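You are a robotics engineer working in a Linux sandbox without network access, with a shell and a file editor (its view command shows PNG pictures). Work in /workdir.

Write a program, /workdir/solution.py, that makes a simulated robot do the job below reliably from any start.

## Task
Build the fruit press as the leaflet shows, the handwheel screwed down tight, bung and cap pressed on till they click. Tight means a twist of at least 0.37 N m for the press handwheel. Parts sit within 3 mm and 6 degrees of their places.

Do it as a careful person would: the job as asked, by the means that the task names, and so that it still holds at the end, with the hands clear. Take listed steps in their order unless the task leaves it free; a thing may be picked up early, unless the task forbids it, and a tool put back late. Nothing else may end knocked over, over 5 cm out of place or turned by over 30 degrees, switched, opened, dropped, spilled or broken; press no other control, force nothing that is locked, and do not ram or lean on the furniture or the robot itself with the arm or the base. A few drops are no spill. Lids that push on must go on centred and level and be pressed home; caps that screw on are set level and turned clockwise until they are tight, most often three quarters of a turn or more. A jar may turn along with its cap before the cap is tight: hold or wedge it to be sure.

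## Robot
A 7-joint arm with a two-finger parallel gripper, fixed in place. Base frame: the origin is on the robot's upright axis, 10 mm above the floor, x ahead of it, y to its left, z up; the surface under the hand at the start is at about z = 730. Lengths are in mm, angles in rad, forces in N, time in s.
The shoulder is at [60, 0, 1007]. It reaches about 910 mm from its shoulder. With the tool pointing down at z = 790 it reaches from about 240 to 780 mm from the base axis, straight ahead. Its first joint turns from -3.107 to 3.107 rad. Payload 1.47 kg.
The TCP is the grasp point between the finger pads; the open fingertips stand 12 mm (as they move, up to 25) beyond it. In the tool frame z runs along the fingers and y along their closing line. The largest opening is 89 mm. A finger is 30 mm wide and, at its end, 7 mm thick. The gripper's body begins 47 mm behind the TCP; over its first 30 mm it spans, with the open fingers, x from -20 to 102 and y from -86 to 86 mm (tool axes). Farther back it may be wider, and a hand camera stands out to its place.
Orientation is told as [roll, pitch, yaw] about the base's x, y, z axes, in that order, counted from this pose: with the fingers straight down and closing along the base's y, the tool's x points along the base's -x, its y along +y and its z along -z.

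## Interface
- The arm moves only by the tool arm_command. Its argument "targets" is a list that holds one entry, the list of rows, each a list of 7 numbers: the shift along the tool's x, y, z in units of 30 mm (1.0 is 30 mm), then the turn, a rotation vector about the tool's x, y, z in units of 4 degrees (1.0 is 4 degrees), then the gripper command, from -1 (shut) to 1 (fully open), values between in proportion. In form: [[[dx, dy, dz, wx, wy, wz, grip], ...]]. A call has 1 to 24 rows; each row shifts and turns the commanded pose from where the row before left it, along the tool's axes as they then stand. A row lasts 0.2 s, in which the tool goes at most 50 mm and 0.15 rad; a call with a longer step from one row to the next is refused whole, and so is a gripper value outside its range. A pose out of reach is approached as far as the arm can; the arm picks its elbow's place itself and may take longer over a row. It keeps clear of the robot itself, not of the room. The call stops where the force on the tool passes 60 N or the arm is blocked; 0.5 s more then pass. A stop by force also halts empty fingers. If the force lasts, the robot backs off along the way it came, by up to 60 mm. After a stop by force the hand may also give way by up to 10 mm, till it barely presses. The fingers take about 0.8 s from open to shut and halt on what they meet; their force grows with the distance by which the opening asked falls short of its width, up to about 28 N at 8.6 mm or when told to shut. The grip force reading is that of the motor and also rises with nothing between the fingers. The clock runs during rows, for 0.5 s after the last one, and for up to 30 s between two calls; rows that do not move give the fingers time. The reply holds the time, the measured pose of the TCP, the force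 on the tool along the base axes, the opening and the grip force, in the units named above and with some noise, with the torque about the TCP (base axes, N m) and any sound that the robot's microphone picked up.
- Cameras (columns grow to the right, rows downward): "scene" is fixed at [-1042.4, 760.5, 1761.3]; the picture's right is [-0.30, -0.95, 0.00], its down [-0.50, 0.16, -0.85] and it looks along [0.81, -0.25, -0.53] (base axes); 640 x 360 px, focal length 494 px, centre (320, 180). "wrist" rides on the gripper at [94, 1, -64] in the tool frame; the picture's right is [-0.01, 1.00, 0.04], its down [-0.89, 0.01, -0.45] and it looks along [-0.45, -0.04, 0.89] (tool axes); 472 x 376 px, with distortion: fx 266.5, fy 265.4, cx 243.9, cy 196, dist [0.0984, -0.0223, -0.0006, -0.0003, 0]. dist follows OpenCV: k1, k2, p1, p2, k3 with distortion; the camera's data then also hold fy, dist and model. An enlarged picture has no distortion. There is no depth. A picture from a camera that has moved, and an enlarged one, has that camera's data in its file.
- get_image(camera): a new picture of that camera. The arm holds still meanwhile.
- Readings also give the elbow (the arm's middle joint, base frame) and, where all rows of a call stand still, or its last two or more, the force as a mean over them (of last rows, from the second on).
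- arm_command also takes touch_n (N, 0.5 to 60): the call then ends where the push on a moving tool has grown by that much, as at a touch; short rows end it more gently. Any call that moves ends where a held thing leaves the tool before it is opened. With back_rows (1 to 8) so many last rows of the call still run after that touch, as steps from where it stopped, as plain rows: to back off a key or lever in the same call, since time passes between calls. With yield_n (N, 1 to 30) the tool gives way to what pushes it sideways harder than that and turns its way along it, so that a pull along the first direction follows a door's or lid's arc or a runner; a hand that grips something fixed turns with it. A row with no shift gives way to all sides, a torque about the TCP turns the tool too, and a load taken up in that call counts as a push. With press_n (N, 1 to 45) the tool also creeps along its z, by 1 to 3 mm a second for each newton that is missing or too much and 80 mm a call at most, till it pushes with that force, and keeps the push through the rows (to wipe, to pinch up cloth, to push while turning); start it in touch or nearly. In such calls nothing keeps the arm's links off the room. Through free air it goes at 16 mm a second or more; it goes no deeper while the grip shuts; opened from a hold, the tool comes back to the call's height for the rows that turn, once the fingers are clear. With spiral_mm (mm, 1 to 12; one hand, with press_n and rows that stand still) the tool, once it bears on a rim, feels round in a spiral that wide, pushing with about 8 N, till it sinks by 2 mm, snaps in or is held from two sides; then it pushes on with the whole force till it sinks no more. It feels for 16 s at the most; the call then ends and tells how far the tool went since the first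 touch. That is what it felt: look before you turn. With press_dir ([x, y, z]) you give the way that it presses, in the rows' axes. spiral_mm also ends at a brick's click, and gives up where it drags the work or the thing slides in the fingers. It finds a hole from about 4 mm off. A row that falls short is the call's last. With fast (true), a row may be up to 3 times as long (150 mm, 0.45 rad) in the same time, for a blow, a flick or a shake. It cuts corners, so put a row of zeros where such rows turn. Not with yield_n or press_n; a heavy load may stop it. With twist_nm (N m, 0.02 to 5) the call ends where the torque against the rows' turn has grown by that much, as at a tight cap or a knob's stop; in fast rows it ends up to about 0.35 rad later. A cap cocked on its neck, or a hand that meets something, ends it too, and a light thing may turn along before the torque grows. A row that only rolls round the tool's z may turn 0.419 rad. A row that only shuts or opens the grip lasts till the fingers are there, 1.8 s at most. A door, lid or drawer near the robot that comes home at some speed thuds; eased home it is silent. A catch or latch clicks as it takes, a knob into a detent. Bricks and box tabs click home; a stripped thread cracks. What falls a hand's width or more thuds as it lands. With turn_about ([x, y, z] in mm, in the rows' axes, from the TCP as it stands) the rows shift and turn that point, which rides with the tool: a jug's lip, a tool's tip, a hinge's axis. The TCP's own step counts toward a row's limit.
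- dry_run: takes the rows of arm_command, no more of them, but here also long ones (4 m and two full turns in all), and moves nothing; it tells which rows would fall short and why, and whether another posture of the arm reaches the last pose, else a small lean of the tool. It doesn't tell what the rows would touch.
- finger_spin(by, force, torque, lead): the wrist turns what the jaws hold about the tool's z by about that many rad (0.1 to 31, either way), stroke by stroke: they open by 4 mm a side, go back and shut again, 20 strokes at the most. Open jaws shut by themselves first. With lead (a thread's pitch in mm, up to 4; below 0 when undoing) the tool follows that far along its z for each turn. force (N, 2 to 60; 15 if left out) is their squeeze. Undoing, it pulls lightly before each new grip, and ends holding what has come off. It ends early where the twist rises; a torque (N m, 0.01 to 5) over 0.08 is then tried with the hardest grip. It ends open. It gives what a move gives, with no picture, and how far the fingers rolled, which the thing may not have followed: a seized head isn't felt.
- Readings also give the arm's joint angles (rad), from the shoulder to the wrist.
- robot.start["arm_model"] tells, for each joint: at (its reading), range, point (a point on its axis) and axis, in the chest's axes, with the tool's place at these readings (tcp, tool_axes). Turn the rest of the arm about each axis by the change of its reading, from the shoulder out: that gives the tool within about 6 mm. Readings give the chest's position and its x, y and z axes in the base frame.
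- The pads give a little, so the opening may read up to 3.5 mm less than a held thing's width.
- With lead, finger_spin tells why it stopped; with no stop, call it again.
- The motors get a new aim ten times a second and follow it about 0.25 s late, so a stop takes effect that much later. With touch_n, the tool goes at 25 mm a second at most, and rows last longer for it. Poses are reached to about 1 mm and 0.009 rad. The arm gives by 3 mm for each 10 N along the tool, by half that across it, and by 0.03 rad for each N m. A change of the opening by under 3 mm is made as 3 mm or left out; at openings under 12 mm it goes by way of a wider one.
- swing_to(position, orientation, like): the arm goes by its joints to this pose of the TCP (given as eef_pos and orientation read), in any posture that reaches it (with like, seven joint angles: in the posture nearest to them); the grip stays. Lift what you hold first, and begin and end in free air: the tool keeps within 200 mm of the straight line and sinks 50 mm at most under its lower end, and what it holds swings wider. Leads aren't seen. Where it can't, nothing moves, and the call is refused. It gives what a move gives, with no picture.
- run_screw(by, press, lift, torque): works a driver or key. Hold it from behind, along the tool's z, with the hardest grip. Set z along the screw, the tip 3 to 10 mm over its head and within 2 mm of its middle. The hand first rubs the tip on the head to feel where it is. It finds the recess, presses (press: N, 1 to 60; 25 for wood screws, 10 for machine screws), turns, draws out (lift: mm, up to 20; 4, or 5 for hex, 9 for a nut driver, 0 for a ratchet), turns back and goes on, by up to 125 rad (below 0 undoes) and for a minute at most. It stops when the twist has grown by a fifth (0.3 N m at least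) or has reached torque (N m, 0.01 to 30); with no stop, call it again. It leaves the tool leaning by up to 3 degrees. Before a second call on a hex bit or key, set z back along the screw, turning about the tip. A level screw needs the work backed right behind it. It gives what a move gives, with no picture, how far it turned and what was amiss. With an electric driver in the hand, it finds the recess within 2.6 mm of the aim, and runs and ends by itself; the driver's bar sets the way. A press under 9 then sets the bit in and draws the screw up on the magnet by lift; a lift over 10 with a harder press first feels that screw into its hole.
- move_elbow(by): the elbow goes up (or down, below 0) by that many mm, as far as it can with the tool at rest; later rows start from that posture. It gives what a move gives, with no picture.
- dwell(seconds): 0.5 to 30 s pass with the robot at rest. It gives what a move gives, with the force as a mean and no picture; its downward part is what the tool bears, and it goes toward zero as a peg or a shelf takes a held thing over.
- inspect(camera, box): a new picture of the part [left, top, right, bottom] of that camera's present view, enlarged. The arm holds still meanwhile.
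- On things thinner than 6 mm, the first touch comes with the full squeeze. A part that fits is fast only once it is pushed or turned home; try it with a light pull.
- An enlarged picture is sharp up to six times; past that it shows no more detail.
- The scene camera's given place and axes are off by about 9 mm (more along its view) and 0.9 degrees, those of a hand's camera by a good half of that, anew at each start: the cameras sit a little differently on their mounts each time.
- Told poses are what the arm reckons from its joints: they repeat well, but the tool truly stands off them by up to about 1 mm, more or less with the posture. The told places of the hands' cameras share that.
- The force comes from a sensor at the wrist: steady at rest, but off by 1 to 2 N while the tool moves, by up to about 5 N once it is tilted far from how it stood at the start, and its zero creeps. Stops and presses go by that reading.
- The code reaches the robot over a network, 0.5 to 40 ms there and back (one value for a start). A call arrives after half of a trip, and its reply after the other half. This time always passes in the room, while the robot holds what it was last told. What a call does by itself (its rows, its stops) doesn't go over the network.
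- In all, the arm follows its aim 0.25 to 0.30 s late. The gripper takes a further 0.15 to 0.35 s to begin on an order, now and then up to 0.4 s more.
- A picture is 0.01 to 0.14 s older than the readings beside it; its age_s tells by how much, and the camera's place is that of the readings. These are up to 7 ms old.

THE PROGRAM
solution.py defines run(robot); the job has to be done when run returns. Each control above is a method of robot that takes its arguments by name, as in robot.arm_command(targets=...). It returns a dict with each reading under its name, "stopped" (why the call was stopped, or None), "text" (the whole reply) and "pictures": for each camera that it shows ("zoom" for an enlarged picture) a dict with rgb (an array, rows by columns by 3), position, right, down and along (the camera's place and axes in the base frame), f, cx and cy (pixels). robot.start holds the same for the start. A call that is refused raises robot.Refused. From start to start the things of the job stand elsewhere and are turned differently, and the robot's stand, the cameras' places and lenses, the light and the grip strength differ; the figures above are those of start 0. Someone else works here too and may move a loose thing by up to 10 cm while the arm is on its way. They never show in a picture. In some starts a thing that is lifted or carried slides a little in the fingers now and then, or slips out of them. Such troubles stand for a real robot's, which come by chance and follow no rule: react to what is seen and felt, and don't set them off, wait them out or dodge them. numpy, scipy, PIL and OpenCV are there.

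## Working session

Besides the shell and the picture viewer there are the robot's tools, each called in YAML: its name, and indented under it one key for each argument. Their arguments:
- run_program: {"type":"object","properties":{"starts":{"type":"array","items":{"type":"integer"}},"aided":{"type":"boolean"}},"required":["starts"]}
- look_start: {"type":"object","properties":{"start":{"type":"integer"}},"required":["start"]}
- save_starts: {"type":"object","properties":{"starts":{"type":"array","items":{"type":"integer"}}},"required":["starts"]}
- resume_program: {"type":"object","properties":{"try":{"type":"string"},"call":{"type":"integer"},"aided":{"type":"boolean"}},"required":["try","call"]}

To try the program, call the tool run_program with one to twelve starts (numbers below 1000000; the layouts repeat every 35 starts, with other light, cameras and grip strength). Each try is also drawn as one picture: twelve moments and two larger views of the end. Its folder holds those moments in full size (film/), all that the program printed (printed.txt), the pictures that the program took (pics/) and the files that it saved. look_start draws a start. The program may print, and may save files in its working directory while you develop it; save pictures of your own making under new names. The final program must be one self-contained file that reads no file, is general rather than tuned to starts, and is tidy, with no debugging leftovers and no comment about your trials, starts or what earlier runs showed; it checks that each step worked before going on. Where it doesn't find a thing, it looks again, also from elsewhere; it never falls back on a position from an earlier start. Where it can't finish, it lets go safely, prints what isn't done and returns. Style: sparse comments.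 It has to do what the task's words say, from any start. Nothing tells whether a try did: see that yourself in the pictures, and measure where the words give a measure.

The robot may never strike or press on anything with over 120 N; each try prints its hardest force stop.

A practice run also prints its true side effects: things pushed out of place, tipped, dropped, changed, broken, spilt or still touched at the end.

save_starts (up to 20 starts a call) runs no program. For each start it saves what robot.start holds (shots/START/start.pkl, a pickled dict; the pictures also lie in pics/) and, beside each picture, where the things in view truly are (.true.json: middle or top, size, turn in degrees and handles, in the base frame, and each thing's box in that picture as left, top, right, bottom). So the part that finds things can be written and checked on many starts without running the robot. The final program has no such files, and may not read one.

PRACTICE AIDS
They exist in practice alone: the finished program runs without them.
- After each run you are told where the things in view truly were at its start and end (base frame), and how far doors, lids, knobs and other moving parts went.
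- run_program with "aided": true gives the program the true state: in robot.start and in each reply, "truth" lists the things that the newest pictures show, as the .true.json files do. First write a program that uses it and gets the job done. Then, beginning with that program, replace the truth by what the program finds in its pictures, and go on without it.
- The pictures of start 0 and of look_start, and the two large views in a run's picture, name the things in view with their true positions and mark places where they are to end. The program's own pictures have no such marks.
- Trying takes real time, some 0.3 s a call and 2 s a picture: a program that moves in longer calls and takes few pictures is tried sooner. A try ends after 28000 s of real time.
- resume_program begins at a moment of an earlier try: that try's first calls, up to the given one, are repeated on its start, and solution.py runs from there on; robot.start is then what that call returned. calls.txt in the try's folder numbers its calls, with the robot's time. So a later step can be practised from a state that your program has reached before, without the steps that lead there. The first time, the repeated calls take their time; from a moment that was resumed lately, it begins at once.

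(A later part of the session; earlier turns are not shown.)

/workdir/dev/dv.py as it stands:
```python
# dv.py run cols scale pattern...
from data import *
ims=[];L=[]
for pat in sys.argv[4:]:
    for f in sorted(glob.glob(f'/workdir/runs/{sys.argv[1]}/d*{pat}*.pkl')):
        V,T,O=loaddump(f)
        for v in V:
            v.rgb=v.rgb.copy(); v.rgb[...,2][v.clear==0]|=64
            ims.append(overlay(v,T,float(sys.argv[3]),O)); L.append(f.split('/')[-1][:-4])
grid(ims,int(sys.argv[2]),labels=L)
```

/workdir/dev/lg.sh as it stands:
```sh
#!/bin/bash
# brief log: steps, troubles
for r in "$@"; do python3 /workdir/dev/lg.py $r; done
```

run_program:
  starts: [0,3,10,11,12,14]

```text
start 0: the program ran to its end; ended at 327 s after 235 calls; force stops 0; side effects: none; picture: runs/051_start0/film.png
truly, at the start (base frame, mm): oak stave middle [-2.0, 480.0, 782.0], turned -103.0 degrees; oak stave middle [40.0, 470.0, 782.0], turned -103.0 degrees; oak stave middle [82.0, 461.0, 782.0], turned -103.0 degrees; oak stave middle [123.0, 451.0, 782.0], turned -103.0 degrees; oak stave middle [165.0, 442.0, 782.0], turned -103.0 degrees; oak stave middle [13.0, 543.0, 782.0], turned -103.0 degrees; oak stave middle [54.0, 534.0, 782.0], turned -103.0 degrees; oak stave middle [96.0, 524.0, 782.0], turned -103.0 degrees; oak stave middle [138.0, 515.0, 782.0], turned -103.0 degrees; oak stave middle [179.0, 505.0, 782.0], turned -103.0 degrees; basket hoop middle [464.0, 130.0, 741.0], turned -166.0 degrees; drain grid middle [600.0, -76.0, 739.0], turned -120.0 degrees; pressing plate middle [797.0, 195.0, 761.0], turned -133.0 degrees; pressing block middle [705.0, -110.0, 741.0], turned -142.0 degrees; pressing block middle [644.0, 24.0,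 741.0], turned 125.0 degrees; thrust ring middle [267.0, 198.0, 734.0], turned -125.0 degrees
truly, at the end (base frame, mm): oak stave middle [-2.0, 480.0, 782.0], turned -103.0 degrees; oak stave middle [40.0, 470.0, 782.0], turned -103.0 degrees; oak stave middle [82.0, 461.0, 782.0], turned -103.0 degrees; oak stave middle [123.0, 451.0, 782.0], turned -103.0 degrees; oak stave middle [393.0, 288.0, 811.0], turned 152.0 degrees; oak stave middle [13.0, 543.0, 782.0], turned -103.0 degrees; oak stave middle [54.0, 534.0, 782.0], turned -103.0 degrees; oak stave middle [96.0, 524.0, 782.0], turned -103.0 degrees; oak stave middle [138.0, 515.0, 782.0], turned -103.0 degrees; oak stave middle [359.0, 307.0, 787.0], turned 154.0 degrees; basket hoop middle [464.0, 130.0, 741.0], turned -166.0 degrees; drain grid middle [419.0, 339.0, 773.0], turned -68.0 degrees; pressing plate middle [797.0, 195.0, 761.0], turned -133.0 degrees; pressing block middle [705.0, -110.0, 741.0], turned -142.0 degrees; pressing block middle [644.0, 24.0, 741.0], turned 125.0 degrees; thrust ring middle [267.0, 198.0, 734.0], turned -125.0 degrees

start 3: the program ran to its end; ended at 1061 s after 749 calls; force stops 0; side effects: none; picture: runs/051_start3/film.png
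truly, at the start (base frame, mm): oak stave middle [25.0, 640.0, 782.0], turned -137.0 degrees; oak stave middle [53.0, 609.0, 782.0], turned -137.0 degrees; oak stave middle [81.0, 579.0, 782.0], turned -137.0 degrees; oak stave middle [109.0, 549.0, 782.0], turned -137.0 degrees; oak stave middle [137.0, 519.0, 782.0], turned -140.0 degrees; oak stave middle [71.0, 683.0, 782.0], turned -137.0 degrees; oak stave middle [99.0, 652.0, 782.0], turned -137.0 degrees; oak stave middle [127.0, 622.0, 782.0], turned -137.0 degrees; oak stave middle [155.0, 592.0, 782.0], turned -137.0 degrees; oak stave middle [183.0, 562.0, 782.0], turned -137.0 degrees; basket hoop middle [846.0, 289.0, 742.0], turned 47.0 degrees; drain grid middle [585.0, 244.0, 739.0], turned 42.0 degrees; pressing plate middle [578.0, 393.0, 761.0], turned -61.0 degrees; pressing block middle [742.0, 161.0, 741.0], turned -148.0 degrees; pressing block middle [406.0, 300.0, 741.0], turned 102.0 degrees; thrust ring middle [281.0, 406.0, 736.0], turned -115.0 degrees
truly, at the end (base frame, mm): oak stave middle [397.0, 462.0, 809.0], turned -45.0 degrees; oak stave middle [385.0, 528.0, 809.0], turned -116.0 degrees; oak stave middle [444.0, 559.0, 809.0], turned 172.0 degrees; oak stave middle [491.0, 512.0, 809.0], turned -82.0 degrees; oak stave middle [486.0, 478.0, 809.0], turned -116.0 degrees; oak stave middle [380.0, 493.0, 809.0], turned -80.0 degrees; oak stave middle [409.0, 553.0, 809.0], turned -152.0 degrees; oak stave middle [475.0, 543.0, 809.0], turned -44.0 degrees; oak stave middle [462.0, 453.0, 809.0], turned -152.0 degrees; oak stave middle [428.0, 447.0, 809.0], turned 171.0 degrees; basket hoop middle [436.0, 503.0, 846.0], turned -13.0 degrees; pressing plate middle [437.0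, 503.0, 810.0], turned -171.0 degrees; pressing block middle [436.0, 503.0, 850.0], turned -112.0 degrees; pressing block middle [437.0, 503.0, 869.0], turned 78.0 degrees; thrust ring middle [436.0, 503.0, 883.0], turned -123.0 degrees; press handwheel middle [436.0, 503.0, 896.0], turned -53.0 degrees

start 10: the program ran to its end; ended at 303 s after 217 calls; force stops 1, the hardest at 62 N; side effects: none; picture: runs/051_start10/film.png
truly, at the start (base frame, mm): oak stave middle [510.0, 448.0, 796.0], turned -178.0 degrees; oak stave middle [511.0, 408.0, 796.0], turned 3.0 degrees; oak stave middle [513.0, 368.0, 796.0], turned -178.0 degrees; oak stave middle [515.0, 328.0, 796.0], turned -178.0 degrees; oak stave middle [516.0, 289.0, 796.0], turned -178.0 degrees; oak stave middle [571.0, 451.0, 796.0], turned -178.0 degrees; oak stave middle [572.0, 411.0, 796.0], turned -178.0 degrees; oak stave middle [574.0, 371.0, 796.0], turned -178.0 degrees; oak stave middle [576.0, 331.0, 796.0], turned 5.0 degrees; oak stave middle [577.0, 291.0, 796.0], turned -178.0 degrees; basket hoop middle [554.0, -42.0, 757.0], turned 175.0 degrees; drain grid middle [555.0, -220.0, 755.0], turned -89.0 degrees; pressing plate middle [764.0, -83.0, 776.0], turned -108.0 degrees; pressing block middle [716.0, -253.0, 757.0], turned 179.0 degrees; pressing block middle [742.0, -341.0, 757.0], turned -128.0 degrees; thrust ring middle [443.0, 100.0, 751.0], turned -105.0 degrees
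truly, at the end (base frame, mm): oak stave middle [510.0, 448.0, 796.0], turned -178.0 degrees; oak stave middle [511.0, 408.0, 796.0], turned 3.0 degrees; oak stave middle [513.0, 368.0, 796.0], turned -178.0 degrees; oak stave middle [515.0, 328.0, 796.0], turned -178.0 degrees; oak stave middle [516.0, 289.0, 796.0], turned -178.0 degrees; oak stave middle [571.0, 451.0, 796.0], turned -178.0 degrees; oak stave middle [572.0, 411.0, 796.0], turned -178.0 degrees; oak stave middle [574.0, 371.0, 796.0], turned -178.0 degrees; oak stave middle [576.0, 331.0, 796.0], turned 5.0 degrees; oak stave middle [577.0, 291.0, 796.0], turned -178.0 degrees; basket hoop middle [554.0, -42.0, 757.0], turned 175.0 degrees; drain grid middle [555.0, -220.0, 755.0], turned -89.0 degrees; pressing plate middle [764.0, -83.0, 776.0], turned -108.0 degrees; pressing block middle [716.0, -253.0, 757.0], turned 179.0 degrees; pressing block middle [742.0, -341.0, 757.0], turned -128.0 degrees; thrust ring middle [443.0, 100.0, 751.0], turned -105.0 degrees

start 11: the program ran to its end; ended at 671 s after 499 calls; force stops 0; side effects: none; picture: runs/051_start11/film.png
truly, at the start (base frame, mm): oak stave middle [538.0, -46.0, 796.0], turned 119.0 degrees; oak stave middle [503.0, -66.0, 796.0], turned 119.0 degrees; oak stave middle [469.0, -85.0, 796.0], turned 119.0 degrees; oak stave middle [435.0, -104.0, 796.0], turned 119.0 degrees; oak stave middle [401.0, -124.0, 796.0], turned 119.0 degrees; oak stave middle [567.0, -99.0, 796.0], turned 119.0 degrees; oak stave middle [533.0, -118.0, 796.0], turned 119.0 degrees; oak stave middle [499.0, -137.0, 796.0], turned 119.0 degrees; oak stave middle [464.0, -157.0, 796.0], turned 119.0 degrees; oak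 stave middle [430.0, -176.0, 796.0], turned 119.0 degrees; basket hoop middle [27.0, -413.0, 758.0], turned -60.0 degrees; drain grid middle [-10.0, -537.0, 756.0], turned 22.0 degrees; pressing plate middle [229.0, -608.0, 776.0], turned -71.0 degrees; pressing block middle [309.0, -523.0, 758.0], turned -146.0 degrees; pressing block middle [83.0, -582.0, 758.0], turned -38.0 degrees; thrust ring middle [185.0, -247.0, 752.0], turned 143.0 degrees
truly, at the end (base frame, mm): oak stave middle [488.0, -91.0, 772.0], turned 118.0 degrees; oak stave middle [409.0, -342.0, 822.0], turned 75.0 degrees; oak stave middle [360.0, -381.0, 822.0], turned -178.0 degrees; oak stave middle [307.0, -347.0, 822.0], turned 111.0 degrees; oak stave middle [306.0, -313.0, 822.0], turned -106.0 degrees; oak stave middle [406.0, -309.0, 822.0], turned 111.0 degrees; oak stave middle [390.0, -370.0, 822.0], turned -142.0 degrees; oak stave middle [327.0, -372.0, 822.0], turned 147.0 degrees; oak stave middle [323.0, -286.0, 822.0], turned -142.0 degrees; oak stave middle [354.0, -275.0, 822.0], turned -178.0 degrees; basket hoop middle [27.0, -413.0, 758.0], turned -60.0 degrees; drain grid middle [357.0, -328.0, 788.0], turned -162.0 degrees; pressing plate middle [229.0, -608.0, 776.0], turned -71.0 degrees; pressing block middle [309.0, -523.0, 758.0], turned -146.0 degrees; pressing block middle [83.0, -582.0, 758.0], turned -38.0 degrees; thrust ring middle [185.0, -247.0, 752.0], turned 143.0 degrees

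start 12: the program ran to its end; ended at 1079 s after 752 calls; force stops 0; side effects: none; picture: runs/051_start12/film.png
truly, at the start (base frame, mm): oak stave middle [46.0, 666.0, 781.0], turned -130.0 degrees; oak stave middle [76.0, 640.0, 781.0], turned -130.0 degrees; oak stave middle [107.0, 614.0, 781.0], turned -130.0 degrees; oak stave middle [138.0, 588.0, 781.0], turned -130.0 degrees; oak stave middle [168.0, 561.0, 781.0], turned -130.0 degrees; oak stave middle [86.0, 712.0, 781.0], turned -130.0 degrees; oak stave middle [116.0, 686.0, 781.0], turned -130.0 degrees; oak stave middle [147.0, 660.0, 781.0], turned -130.0 degrees; oak stave middle [177.0, 634.0, 781.0], turned -130.0 degrees; oak stave middle [208.0, 608.0, 781.0], turned -130.0 degrees; basket hoop middle [499.0, 336.0, 742.0], turned 39.0 degrees; drain grid middle [711.0, 271.0, 740.0], turned -12.0 degrees; pressing plate middle [626.0, 442.0, 761.0], turned 126.0 degrees; pressing block middle [304.0, 666.0, 742.0], turned 56.0 degrees; pressing block middle [715.0, 106.0, 742.0], turned 27.0 degrees; thrust ring middle [439.0, 262.0, 736.0], turned 162.0 degrees
truly, at the end (base frame, mm): oak stave middle [338.0, 535.0, 808.0], turned -129.0 degrees; oak stave middle [400.0, 550.0, 808.0], turned 157.0 degrees; oak stave middle [434.0, 494.0, 808.0], turned -95.0 degrees; oak stave middle [391.0, 446.0, 808.0], turned -166.0 degrees; oak stave middle [333.0, 471.0, 808.0], turned -59.0 degrees; oak stave middle [367.0, 553.0, 808.0], turned -167.0 degrees; oak stave middle [427.0, 527.0, 808.0], turned -59.0 degrees; oak stave middle [420.0, 464.0, 808.0], turned -131.0 degrees; oak stave middle [358.0, 449.0, 808.0], turned 158.0 degrees; oak stave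 middle [324.0, 504.0, 808.0], turned -94.0 degrees; basket hoop middle [379.0, 500.0, 843.0], turned 52.0 degrees; pressing plate middle [380.0, 499.0, 809.0], turned 130.0 degrees; pressing block middle [379.0, 500.0, 847.0], turned 172.0 degrees; pressing block middle [380.0, 499.0, 866.0], turned -159.0 degrees; thrust ring middle [379.0, 500.0, 879.0], turned -174.0 degrees; press handwheel middle [379.0, 499.0, 892.0], turned -136.0 degrees

start 14: the program ran to its end; ended at 1355 s after 1006 calls; force stops 0; side effects: none; picture: runs/051_start14/film.png
truly, at the start (base frame, mm): oak stave middle [30.0, 528.0, 784.0], turned -121.0 degrees; oak stave middle [65.0, 507.0, 784.0], turned -121.0 degrees; oak stave middle [99.0, 486.0, 784.0], turned -121.0 degrees; oak stave middle [134.0, 464.0, 784.0], turned -121.0 degrees; oak stave middle [168.0, 443.0, 784.0], turned -121.0 degrees; oak stave middle [62.0, 580.0, 784.0], turned -121.0 degrees; oak stave middle [97.0, 559.0, 784.0], turned -121.0 degrees; oak stave middle [131.0, 538.0, 784.0], turned -121.0 degrees; oak stave middle [166.0, 517.0, 784.0], turned -121.0 degrees; oak stave middle [200.0, 496.0, 784.0], turned -121.0 degrees; basket hoop middle [476.0, 75.0, 745.0], turned 65.0 degrees; drain grid middle [778.0, 56.0, 743.0], turned -103.0 degrees; pressing plate middle [593.0, 194.0, 764.0], turned 148.0 degrees; pressing block middle [685.0, 119.0, 745.0], turned 43.0 degrees; pressing block middle [569.0, -8.0, 745.0], turned -26.0 degrees; thrust ring middle [367.0, 143.0, 739.0], turned -85.0 degrees
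truly, at the end (base frame, mm): oak stave middle [333.0, 362.0, 811.0], turned -76.0 degrees; oak stave middle [358.0, 422.0, 811.0], turned -148.0 degrees; oak stave middle [422.0, 417.0, 811.0], turned 139.0 degrees; oak stave middle [437.0, 354.0, 811.0], turned -112.0 degrees; oak stave middle [383.0, 321.0, 811.0], turned 174.0 degrees; oak stave middle [336.0, 397.0, 811.0], turned -112.0 degrees; oak stave middle [391.0, 429.0, 811.0], turned 175.0 degrees; oak stave middle [440.0, 388.0, 811.0], turned -77.0 degrees; oak stave middle [416.0, 328.0, 811.0], turned -148.0 degrees; oak stave middle [351.0, 333.0, 811.0], turned 140.0 degrees; basket hoop middle [387.0, 375.0, 847.0], turned 111.0 degrees; pressing plate middle [386.0, 376.0, 812.0], turned 177.0 degrees; pressing block middle [386.0, 376.0, 851.0], turned 77.0 degrees; pressing block middle [385.0, 375.0, 870.0], turned 37.0 degrees; thrust ring middle [386.0, 375.0, 884.0], turned -66.0 degrees; press handwheel middle [386.0, 375.0, 896.0], turned 2.0 degrees
```

```bash
cd /workdir; dev/lg.sh runs/051_start*; tail -n 45 runs/051_start0/printed.txt | cut -c1-220
```

```text
== 051_start0  
  bung@51 SLID
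  bung@51 hold 0.55 foot [-1.1 -0.2 0.8] turn [-0. -4.3 0. ] s 1.002 snap top72.2 stave@209:1probes 
  stave@245 STOPPED 258.7 stopped in row 13: the held thing left the tool; the commanded pose is now the measured on [ 377.5 342.5 1034.5] ['e
  stave@245 heard thud 258.7
  stave@245 stave: it slipped out of the fingers
  stave@245 look_for stave ['0.06', '0.09', '0.07'] [462.1 444. 744.3] [75.4 97.4 13.9]
  stave@245 stave: the hand cannot get at the stave
  stave@245 stave: the hand cannot get at the stave
  stave@245 stave: the hand cannot get at the stave
  stave@245 stave: the hand cannot get at the stave
  stave@245 stave: the hand cannot get at the stave
  stave@245 Stopped: the hand cannot get at the stave. Not fitted: stave, stave, stave, stave, stave, stave, stave, stave, stave, hoop, pressi
  END [420.2 338.6 730.3]
== 051_start10  
  bung@50 SLID
  bung@50 hold 0.56 foot [-0.9 -0. 0.8] turn [-0. -5.7 0. ] s 1.001 top73.6 
  bung@50 bung: the bung does not snap in
  bung@50 top 73.6 15 [-0.2 2.3 -0.7] 20 [ 0.2 3.4 -1.1] 25 [ 1. 3.5 -1.4] 30 [ 1.5 5.5 -3.3] 35 [ 0.1 5.9 -5.5] STOPPED 188.2 stopped in ro
  top65.6 
  bung@50 bung: the bung does not snap in
  top65.0 
  bung@50 bung: the bung does not snap in
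  top65.4 
  bung@50 bung: the bung does not snap in
  top65.0 
  bung@50 bung: the bung does not snap in
  top65.0 
  bung@50 bung: the bung does not snap in
  bung@50 Stopped: the bung does not snap in. Not fitted: bung, drain grid, stave, stave, stave, stave, stave, stave, stave, stave, stave, s
  END [660. 141.1 745.8]
== 051_start11 check0.18(grid@158) snap top71.9 
  grid@158 STOPPED 171.3 stopped in row 10: the held thing left the tool; the commanded pose is now the measured on [ 168.5 -488.4 870.8] ['e
  grid@158 drain grid: it slipped out of the fingers
  grid@158 look_for drain grid ['0.29'] [ 132.3 -494.3 756. ] [-34. -15.5 7.5]
  grid@158 drain grid: the drain grid does not show where it was
  grid@158 look_for drain grid ['0.22'] [ 155.8 -419.7 756. ] [23.5 74.6 7.5]
  stave@312:4probes stave@421:low5.4 stave@421:low5.4 stave@421:low5.4 
  stave@421 stave: the stave does not go down
  stave@567 STOPPED 579.3 stopped in row 5: the held thing left the tool; the commanded pose is now the measured one [ 491.6 -142.4 908.6] ['e
  stave@567 stave: it slipped out of the fingers
  stave@567 look_for stave ['0.09', '0.08', '0.08'] [ 644.5 -131.8 752.9] [148.6 16.1 4.4]
  stave@567 stave: the stave does not show where it was
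  stave@567 look_for stave ['0.10', '0.10', '0.06'] [ 564.3 -141.2 761.3] [-80.2 -9.4 12.8]
  stave@567 stave: the hand cannot get at the stave
  stave@567 stave: the hand cannot get at the stave
  stave@567 stave: the hand cannot get at the stave
  stave@567 stave: the hand cannot get at the stave
  stave@567 Stopped: the hand cannot get at the stave. Not fitted: stave, hoop, pressing plate, block, block, thrust ring, handwheel, cap.
  END [ 357.2 -327.5 748.5]
== 051_start12  
   look_for handwheel ['0.17'] [835.5 241. 740. ] [-0.2 0.2 8.6]
  snap top71.5 stave@368:5probes rel3.0 [1.7 1.9 1.6 1.7] o1.2 
  hoop@505 pinch 0.3 [-0.1 -0.1 0.1]
  hoop@505 pinch 0.3 [-0.3 0. -0.1]
  hoop@505 pinch 0.3 [ 0.1 0.2 -0.2]
  hoop@505 pinch 0.3 [ 0. 0.2 -0. ]
  hoop@505 pinch 0.3 [0.1 0.4 0.1]
  hoop@505 pinch 0.3 [0.3 0.2 0.2]
  hoop@505 pinch 0.3 [ 0.4 -0. -0.1]
  hoop@505 pinch 0.3 [-0.1 -0.2 -0.3]
  hoop@505 pinch 0.3 [-0.2 -0.1 0. ]
  hoop@505 pinch 0.3 [-0.1 -0.1 -0. ]
  o0.4 o0.4 o0.8 T0.46,0.59,0.33,0.68 
  cap@1027 SLID
  cap@1027 hold 0.47 foot [-2.9 0.2 -4. ] turn [0. 1.4 0. ] s 0.997 snap top196.1 END [380.7 500.1 731.4]
== 051_start14  snap top69.8 stave@202 hold 0.59 foot [ 3.7 -0.1 0.4] turn [0. 2.9 0. ] s 1.004 stave@321 hold 0.42 foot [7. 0.3 0.3] turn [ 0. 3.9 -0. ] s 1.005 stave@321 hold 0.54 foot [-3.8 0.4 -1.5] turn [ 0.1 -4.5 0. ] s 0.992 stave@321:1probes 
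  hoop@492 SLID
  hoop@492 STOPPED 512.2 stopped in row 14: the held thing left the tool; the commanded pose is now the measured on [432.1 336.7 882. ] ['run
  hoop@492 hoop: it slipped out of the fingers
  hoop@492 sits_at 0.33 [2.8 0.2 0.5]
  hoop@492 look_for hoop ['0.01'] [425. 221.7 747.3] [ 37.4 -152.8 9.8]
  hoop@492 look_for hoop ['0.01'] [-61.9 322.2 747.3] [-449.6 -52.3 9.8]
  hoop@492 hoop: the hoop cannot be found
  hoop@492 sits_at 0.27 [ 1.9 -0.1 -0.1]
  hoop@492 look_for hoop ['0.01'] [289. 507.5 747.3] [-98.6 133.1 9.8]
  hoop@492 look_for hoop ['0.02'] [-40.2 323.8 747.3] [-427.9 -50.7 9.8]
  hoop@492 hoop: the hoop cannot be found
  hoop@492 sits_at 0.33 [ 3.1 -0.4 0.6]
  hoop@492 look_for hoop ['0.01'] [425.4 221.3 747.3] [ 37.7 -153.2 9.8]
  hoop@492 look_for hoop ['0.01'] [-37. 325.5 747.3] [-424.7 -49. 9.8]
  hoop@492 hoop: the hoop cannot be found
  hoop@492 sits_at 0.26 [ 2.1 -0.1 -0.1]
  hoop@492 look_for hoop ['0.01'] [545.7 327. 747.3] [158.1 -47.4 9.8]
  hoop@492 look_for hoop ['0.02'] [-38.8 324. 747.3] [-426.4 -50.5 9.8]
  hoop@492 hoop: the hoop cannot be found
  hoop@492 sits_at 0.36 [ 3. -0.3 0.9]
  [0.7 0.2 0.5 0.5] o1.9 o2.0 o2.2 o1.7 o1.3 
  hoop@492 pinch 0.2 [-0.6 0.9 1.5]
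  hoop@492 pinch 0.2 [-0.6 0.7 -1.3]
  hoop@492 pinch 0.2 [0.8 1.6 0.7]
  hoop@492 pinch 0.2 [ 1.7 1. -0.2]
  hoop@492 pinch 0.2 [ 1.8 0.1 -1. ]
  hoop@492 pinch 0.2 [ 0.2 -0.9 1.6]
  hoop@492 pinch 0.2 [-0.1 -1.4 1.5]
  hoop@492 pinch 0.2 [-1. -1.6 0.8]
  hoop@492 pinch 0.2 [-1.6 -0.8 -0.1]
  hoop@492 pinch 0.2 [-0.3 0.4 1.2]
  o1.3 o1.2 o1.2 ring@1086:1probes T0.37,0.46,0.81,0.48,0.90 snap top195.0 END [386. 373.6 737.5]
== 051_start3 hold0.31(hoop@460) 
  bung@42 SLID
  bung@42 hold 0.54 foot [-3. -0.1 -3.7] turn [-0. -1.6 0. ] s 0.997 
  bung@42 SLID
  snap top71.9 stave@423:1probes rel2.8 [2.2 2.1 2.6 2.2] o3.4 o0.4 
  hoop@460 pinch -0.3 [-0.2 0.4 0.3]
  hoop@460 pinch -0.3 [-0. 0.3 0.2]
  hoop@460 pinch -0.3 [0.1 0.2 0. ]
  hoop@460 pinch -0.3 [ 0.5 0.1 -0.1]
  hoop@460 pinch -0.3 [ 0.4 0. -0.6]
  hoop@460 pinch -0.3 [ 0.2 -0.5 0.2]
  hoop@460 pinch -0.3 [-0. -0.5 -0. ]
  hoop@460 pinch -0.3 [-0.1 -0.3 0. ]
  hoop@460 pinch -0.3 [-0.2 -0.1 -0.2]
  hoop@460 pinch -0.3 [-0.3 -0. -0.5]
  o0.2 o0.3 o0.0 
  ring@779 SLID
  ring@779:1probes T0.48,0.57,0.64 
  cap@1008 SLID
  cap@1008 hold 0.56 foot [ 1. 0. -1.4] turn [ 0. 11.5 0. ] s 0.998 snap top196.2 END [436.8 502.5 732.1]
   heard snap 164.2
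[-0.7 -0.7 -7.1] [ 0.9  0.4 11.1]
   top 73.2 15 [ 1.4  1.3 -2.3] top 72.2
grid 178.6
   plan 4.4 [ -0.1 545.2 765.4  -1.4  -0.7  -0.1] [  0.8 493.9 856.7  -1.5  -0.7  -0. ]
   check drain grid 0.63 [-0.5  0.  -0. ] yaw 0.0 tilt 0.0 s 0.998 
   grip w 23.1 of 24.0 [0.8 0.5 1.1] [-0.4  0.2 -0. ]
   hold 0.68 foot [-0.1  0.2  0.5] turn [ 0. -0.  0.] s 1.006
   base 0.57 [0.  0.2 0.2] 0.00
   probe [0. 0. 0.] False [-0.5 -0.  -5.8] [-0.3  0.  -1.4]
   lower 0.4 [-0.3  0.  -1.3]
stave 208.8
   plan 2.2 [  1.3 442.9 837.9   0.    0.   -0.4] [  0.7 436.1 865.3  -1.2  -0.4  -0.2]
   check stave 0.71 [-0.1  0.5 -0.3] yaw 0.4 tilt 0.1 s 0.994 
   grip w 10.5 of 10.2 [ 1.   0.1 -0. ] [ 0.3 -0.2  0.4]
   hold 0.83 foot [ 0.6  0.2 -0.1] turn [ 0.1 -0.2  0. ] s 1.001
   base 0.51 [-0.1  0.6  0.2] -0.00
   probe [0. 0. 0.] True [-0.1  0.6 -1.6] [ 0.  -0.1 -0.3]
   hold 0.81 foot [-0.3 -0.3  0.1] turn [-0.1 -0.  -0. ] s 1.002
   base 0.50 [-0.2  0.2  0.2] -0.02
   probe [0. 0. 0.] False [-0.   0.5 -6.7] [-0.1  0.  -0.2]
   lower 1.0 [ 0.  -0.2  0.1]
stave 244.7
   plan 2.6 [  1.3 508.  837.9   0.    0.   -0.4] [  0.7 454.3 865.3  -0.5  -0.2  -0.4]
   check stave 0.75 [ 0.4  0.3 -0.4] yaw 0.3 tilt 0.3 s 0.993 
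   grip w 9.9 of 10.2 [ 0.4  0.3 -0.6] [ 0.5 -0.2  0.2]
   STOPPED 258.7 stopped in row 13: the held thing left the tool; the commanded pose is now the measured on [ 377.5  342.5 1034.5] ['engage', 'line_up', 'go', 'follow', 'send']
   heard thud 258.7
stave: it slipped out of the fingers
   untwist [1.923, -0.752, -1.473, 2.197, -0.175, 1.018, -1.449]
   look_for stave ['0.06', '0.09', '0.07'] [462.1 444.  744.3] [75.4 97.4 13.9]
   untwist [0.365, 0.061, 1.033, 2.126, -0.682, 1.223, 2.108]
stave: the hand cannot get at the stave
   untwist [1.077, -0.101, 0.031, 1.857, 0.0, 1.382, -0.002]
stave: the hand cannot get at the stave
   untwist [1.075, -0.101, 0.033, 1.857, 0.0, 1.384, -0.002]
stave: the hand cannot get at the stave
   untwist [1.075, -0.101, 0.033, 1.857, 0.0, 1.384, -0.002]
stave: the hand cannot get at the stave
   untwist [1.075, -0.101, 0.033, 1.857, 0.0, 1.384, -0.002]
stave: the hand cannot get at the stave
Stopped: the hand cannot get at the stave. Not fitted: stave, stave, stave, stave, stave, stave, stave, stave, stave, hoop, pressing plate, block, block, thrust ring, handwheel, cap.
END [420.2 338.6 730.3] 1.0171304471750944 -117.57537676551937
   untwist [0.724, -0.419, 0.035, 2.239, 0.016, 1.019, 0.002]
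                                                                                                                                                                                                                            
```

```bash
cd /workdir; sed -n 12,60p runs/051_start10/printed.txt | cut -c1-330
```

```text
drain grid 0.17 [ 554.4 -221.5  753.4]
bung 50.1
   plan 3.1 [  0.4 435.3 773.1  -1.2   0.    0. ] [  0.4 463.9 773.1   1.6  -0.   -0. ]
   check bung 0.66 [-0.1  0.3 -0. ] yaw 1.1 tilt 90.0 s 0.998 twin 0.48
   grip w 18.8 of 19.5 [0.1 0.1 0.3] [ 0.  0. -0.]
   hold 0.56 foot [-0.   0.1 -0.8] turn [-0.   1.9  0. ] s 0.999
   down [0.3 0.2 0. ]
   plan 4.7 [  0.4 464.  777.2   1.6  -0.6   0. ] [  0.5 462.  776.   -1.5  -1.   -0.1]
   check bung 0.62 [3.3 0.4 0.3] yaw 0.0 tilt 90.0 s 1.002 twin 0.46
   grip w 18.8 of 19.5 [-0.2  0.1  0.3] [-0.7  0.1 -0. ]
   hold 0.55 foot [-0.6  0.2 -0.5] turn [ 0. -0. -0.] s 0.994
   down [ 0.2 -0.3  0.4]
   plan 3.5 [  0.4 463.9 790.3   0.1   0.    0. ] [  0.2 543.3 822.3  -0.1   0.    0. ]
   check bung 0.63 [-0.4  1.3 -0.1] yaw 0.0 tilt 0.0 s 0.999 
   grip w 18.8 of 19.5 [ 0.2  0.4 -0.3] [ 0.1 -0.1 -0.2]
   SLID
   hold 0.56 foot [-0.9 -0.   0.8] turn [-0.  -5.7  0. ] s 1.001
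   base 0.56 [0.2 0.2 0.1] -0.02
   started [ 1.  -0.1  1. ]
[-0.7 -0.2 -0.6] [-0.  -0.1 11.9]
   top 77.7 15 [-0.8  1.7 -4.8] 20 [-1.6  2.1 -4.9] 25 [-1.2  2.9 -6.5] 30 [-1.3  3.3 -7.1] 35 [-1.5  3.4 -7.5] 40 [-2.   4.1 -7.7] 45 [-2.5  4.7 -7.9] top 73.6
bung: the bung does not snap in
   top 73.6 15 [-0.2  2.3 -0.7] 20 [ 0.2  3.4 -1.1] 25 [ 1.   3.5 -1.4] 30 [ 1.5  5.5 -3.3] 35 [ 0.1  5.9 -5.5]    STOPPED 188.2 stopped in row 5: the force on the tool passed its limit at 62 N (the readings are from af [593.6 101.5 833.1] ['run', 'fit_part', 'press_home', 'press', 'send']
40 [-1.5  6.1 -8.1] 45 [-2.4  6.5 -8.4] top 65.6
bung: the bung does not snap in
   top 65.3 15 [-0.4  0.1 -0.6] 20 [-0.5 -0.  -0.6] 25 [-0.6 -0.  -0.6] 30 [-0.7 -0.1 -0.7] 35 [-0.8 -0.1 -0.8] 40 [-0.7 -0.  -1. ] 45 [-0.7 -0.  -1. ] top 65.0
bung: the bung does not snap in
   top 65.0 15 [ 0.   0.2 -0.2] 20 [ 0.   0.2 -0.2] 25 [-0.1  0.1 -0.2] 30 [-0.2  0.1 -0.3] 35 [-0.3 -0.  -0.3] 40 [-0.4 -0.1 -0.3] 45 [-0.5 -0.  -0.2] top 65.4
bung: the bung does not snap in
   top 65.2 15 [ 0.2 -0.2 -0.4] 20 [ 0.1 -0.2 -0.4] 25 [ 0.1 -0.3 -0.5] 30 [ 0.1 -0.4 -0.7] 35 [ 0.  -0.4 -0.7] 40 [-0.1 -0.5 -0.8] 45 [-0.3 -0.5 -0.8] top 65.0
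bung: the bung does not snap in
   top 65.0 15 [-0.6 -0.4 -0.1] 20 [-0.7 -0.4 -0.2] 25 [-0.7 -0.4 -0.2] 30 [-0.7 -0.4 -0.3] 35 [-0.8 -0.4 -0.3] 40 [-0.9 -0.5 -0.4] 45 [-1.  -0.5 -0.4] top 65.0
bung: the bung does not snap in
Stopped: the bung does not snap in. Not fitted: bung, drain grid, stave, stave, stave, stave, stave, stave, stave, stave, stave, stave, hoop, pressing plate, block, block, thrust ring, handwheel, cap.
END [660.  141.1 745.8] 0.9497622398987542 -144.58292209003318
   untwist [-0.276, 0.007, 0.508, 1.787, -0.003, 1.047, 0.005]
                                                                                                                                                                                                                                                                                                                                          
```

```bash
cd /workdir/dev; ls ../runs/051_start10/*.pkl; python3 dv.py 051_start10 3 1 hold base end
```

```text
../runs/051_start10/d001_check_bung.pkl
../runs/051_start10/d002_hold_bung.pkl
../runs/051_start10/d003_check_bung.pkl
../runs/051_start10/d004_hold_bung.pkl
../runs/051_start10/d005_check_bung.pkl
../runs/051_start10/d006_hold_bung.pkl
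../runs/051_start10/d007_base_base.pkl
../runs/051_start10/d008_end_base.pkl
../runs/051_start10/d009_end_base.pkl
../runs/051_start10/s00.pkl
```

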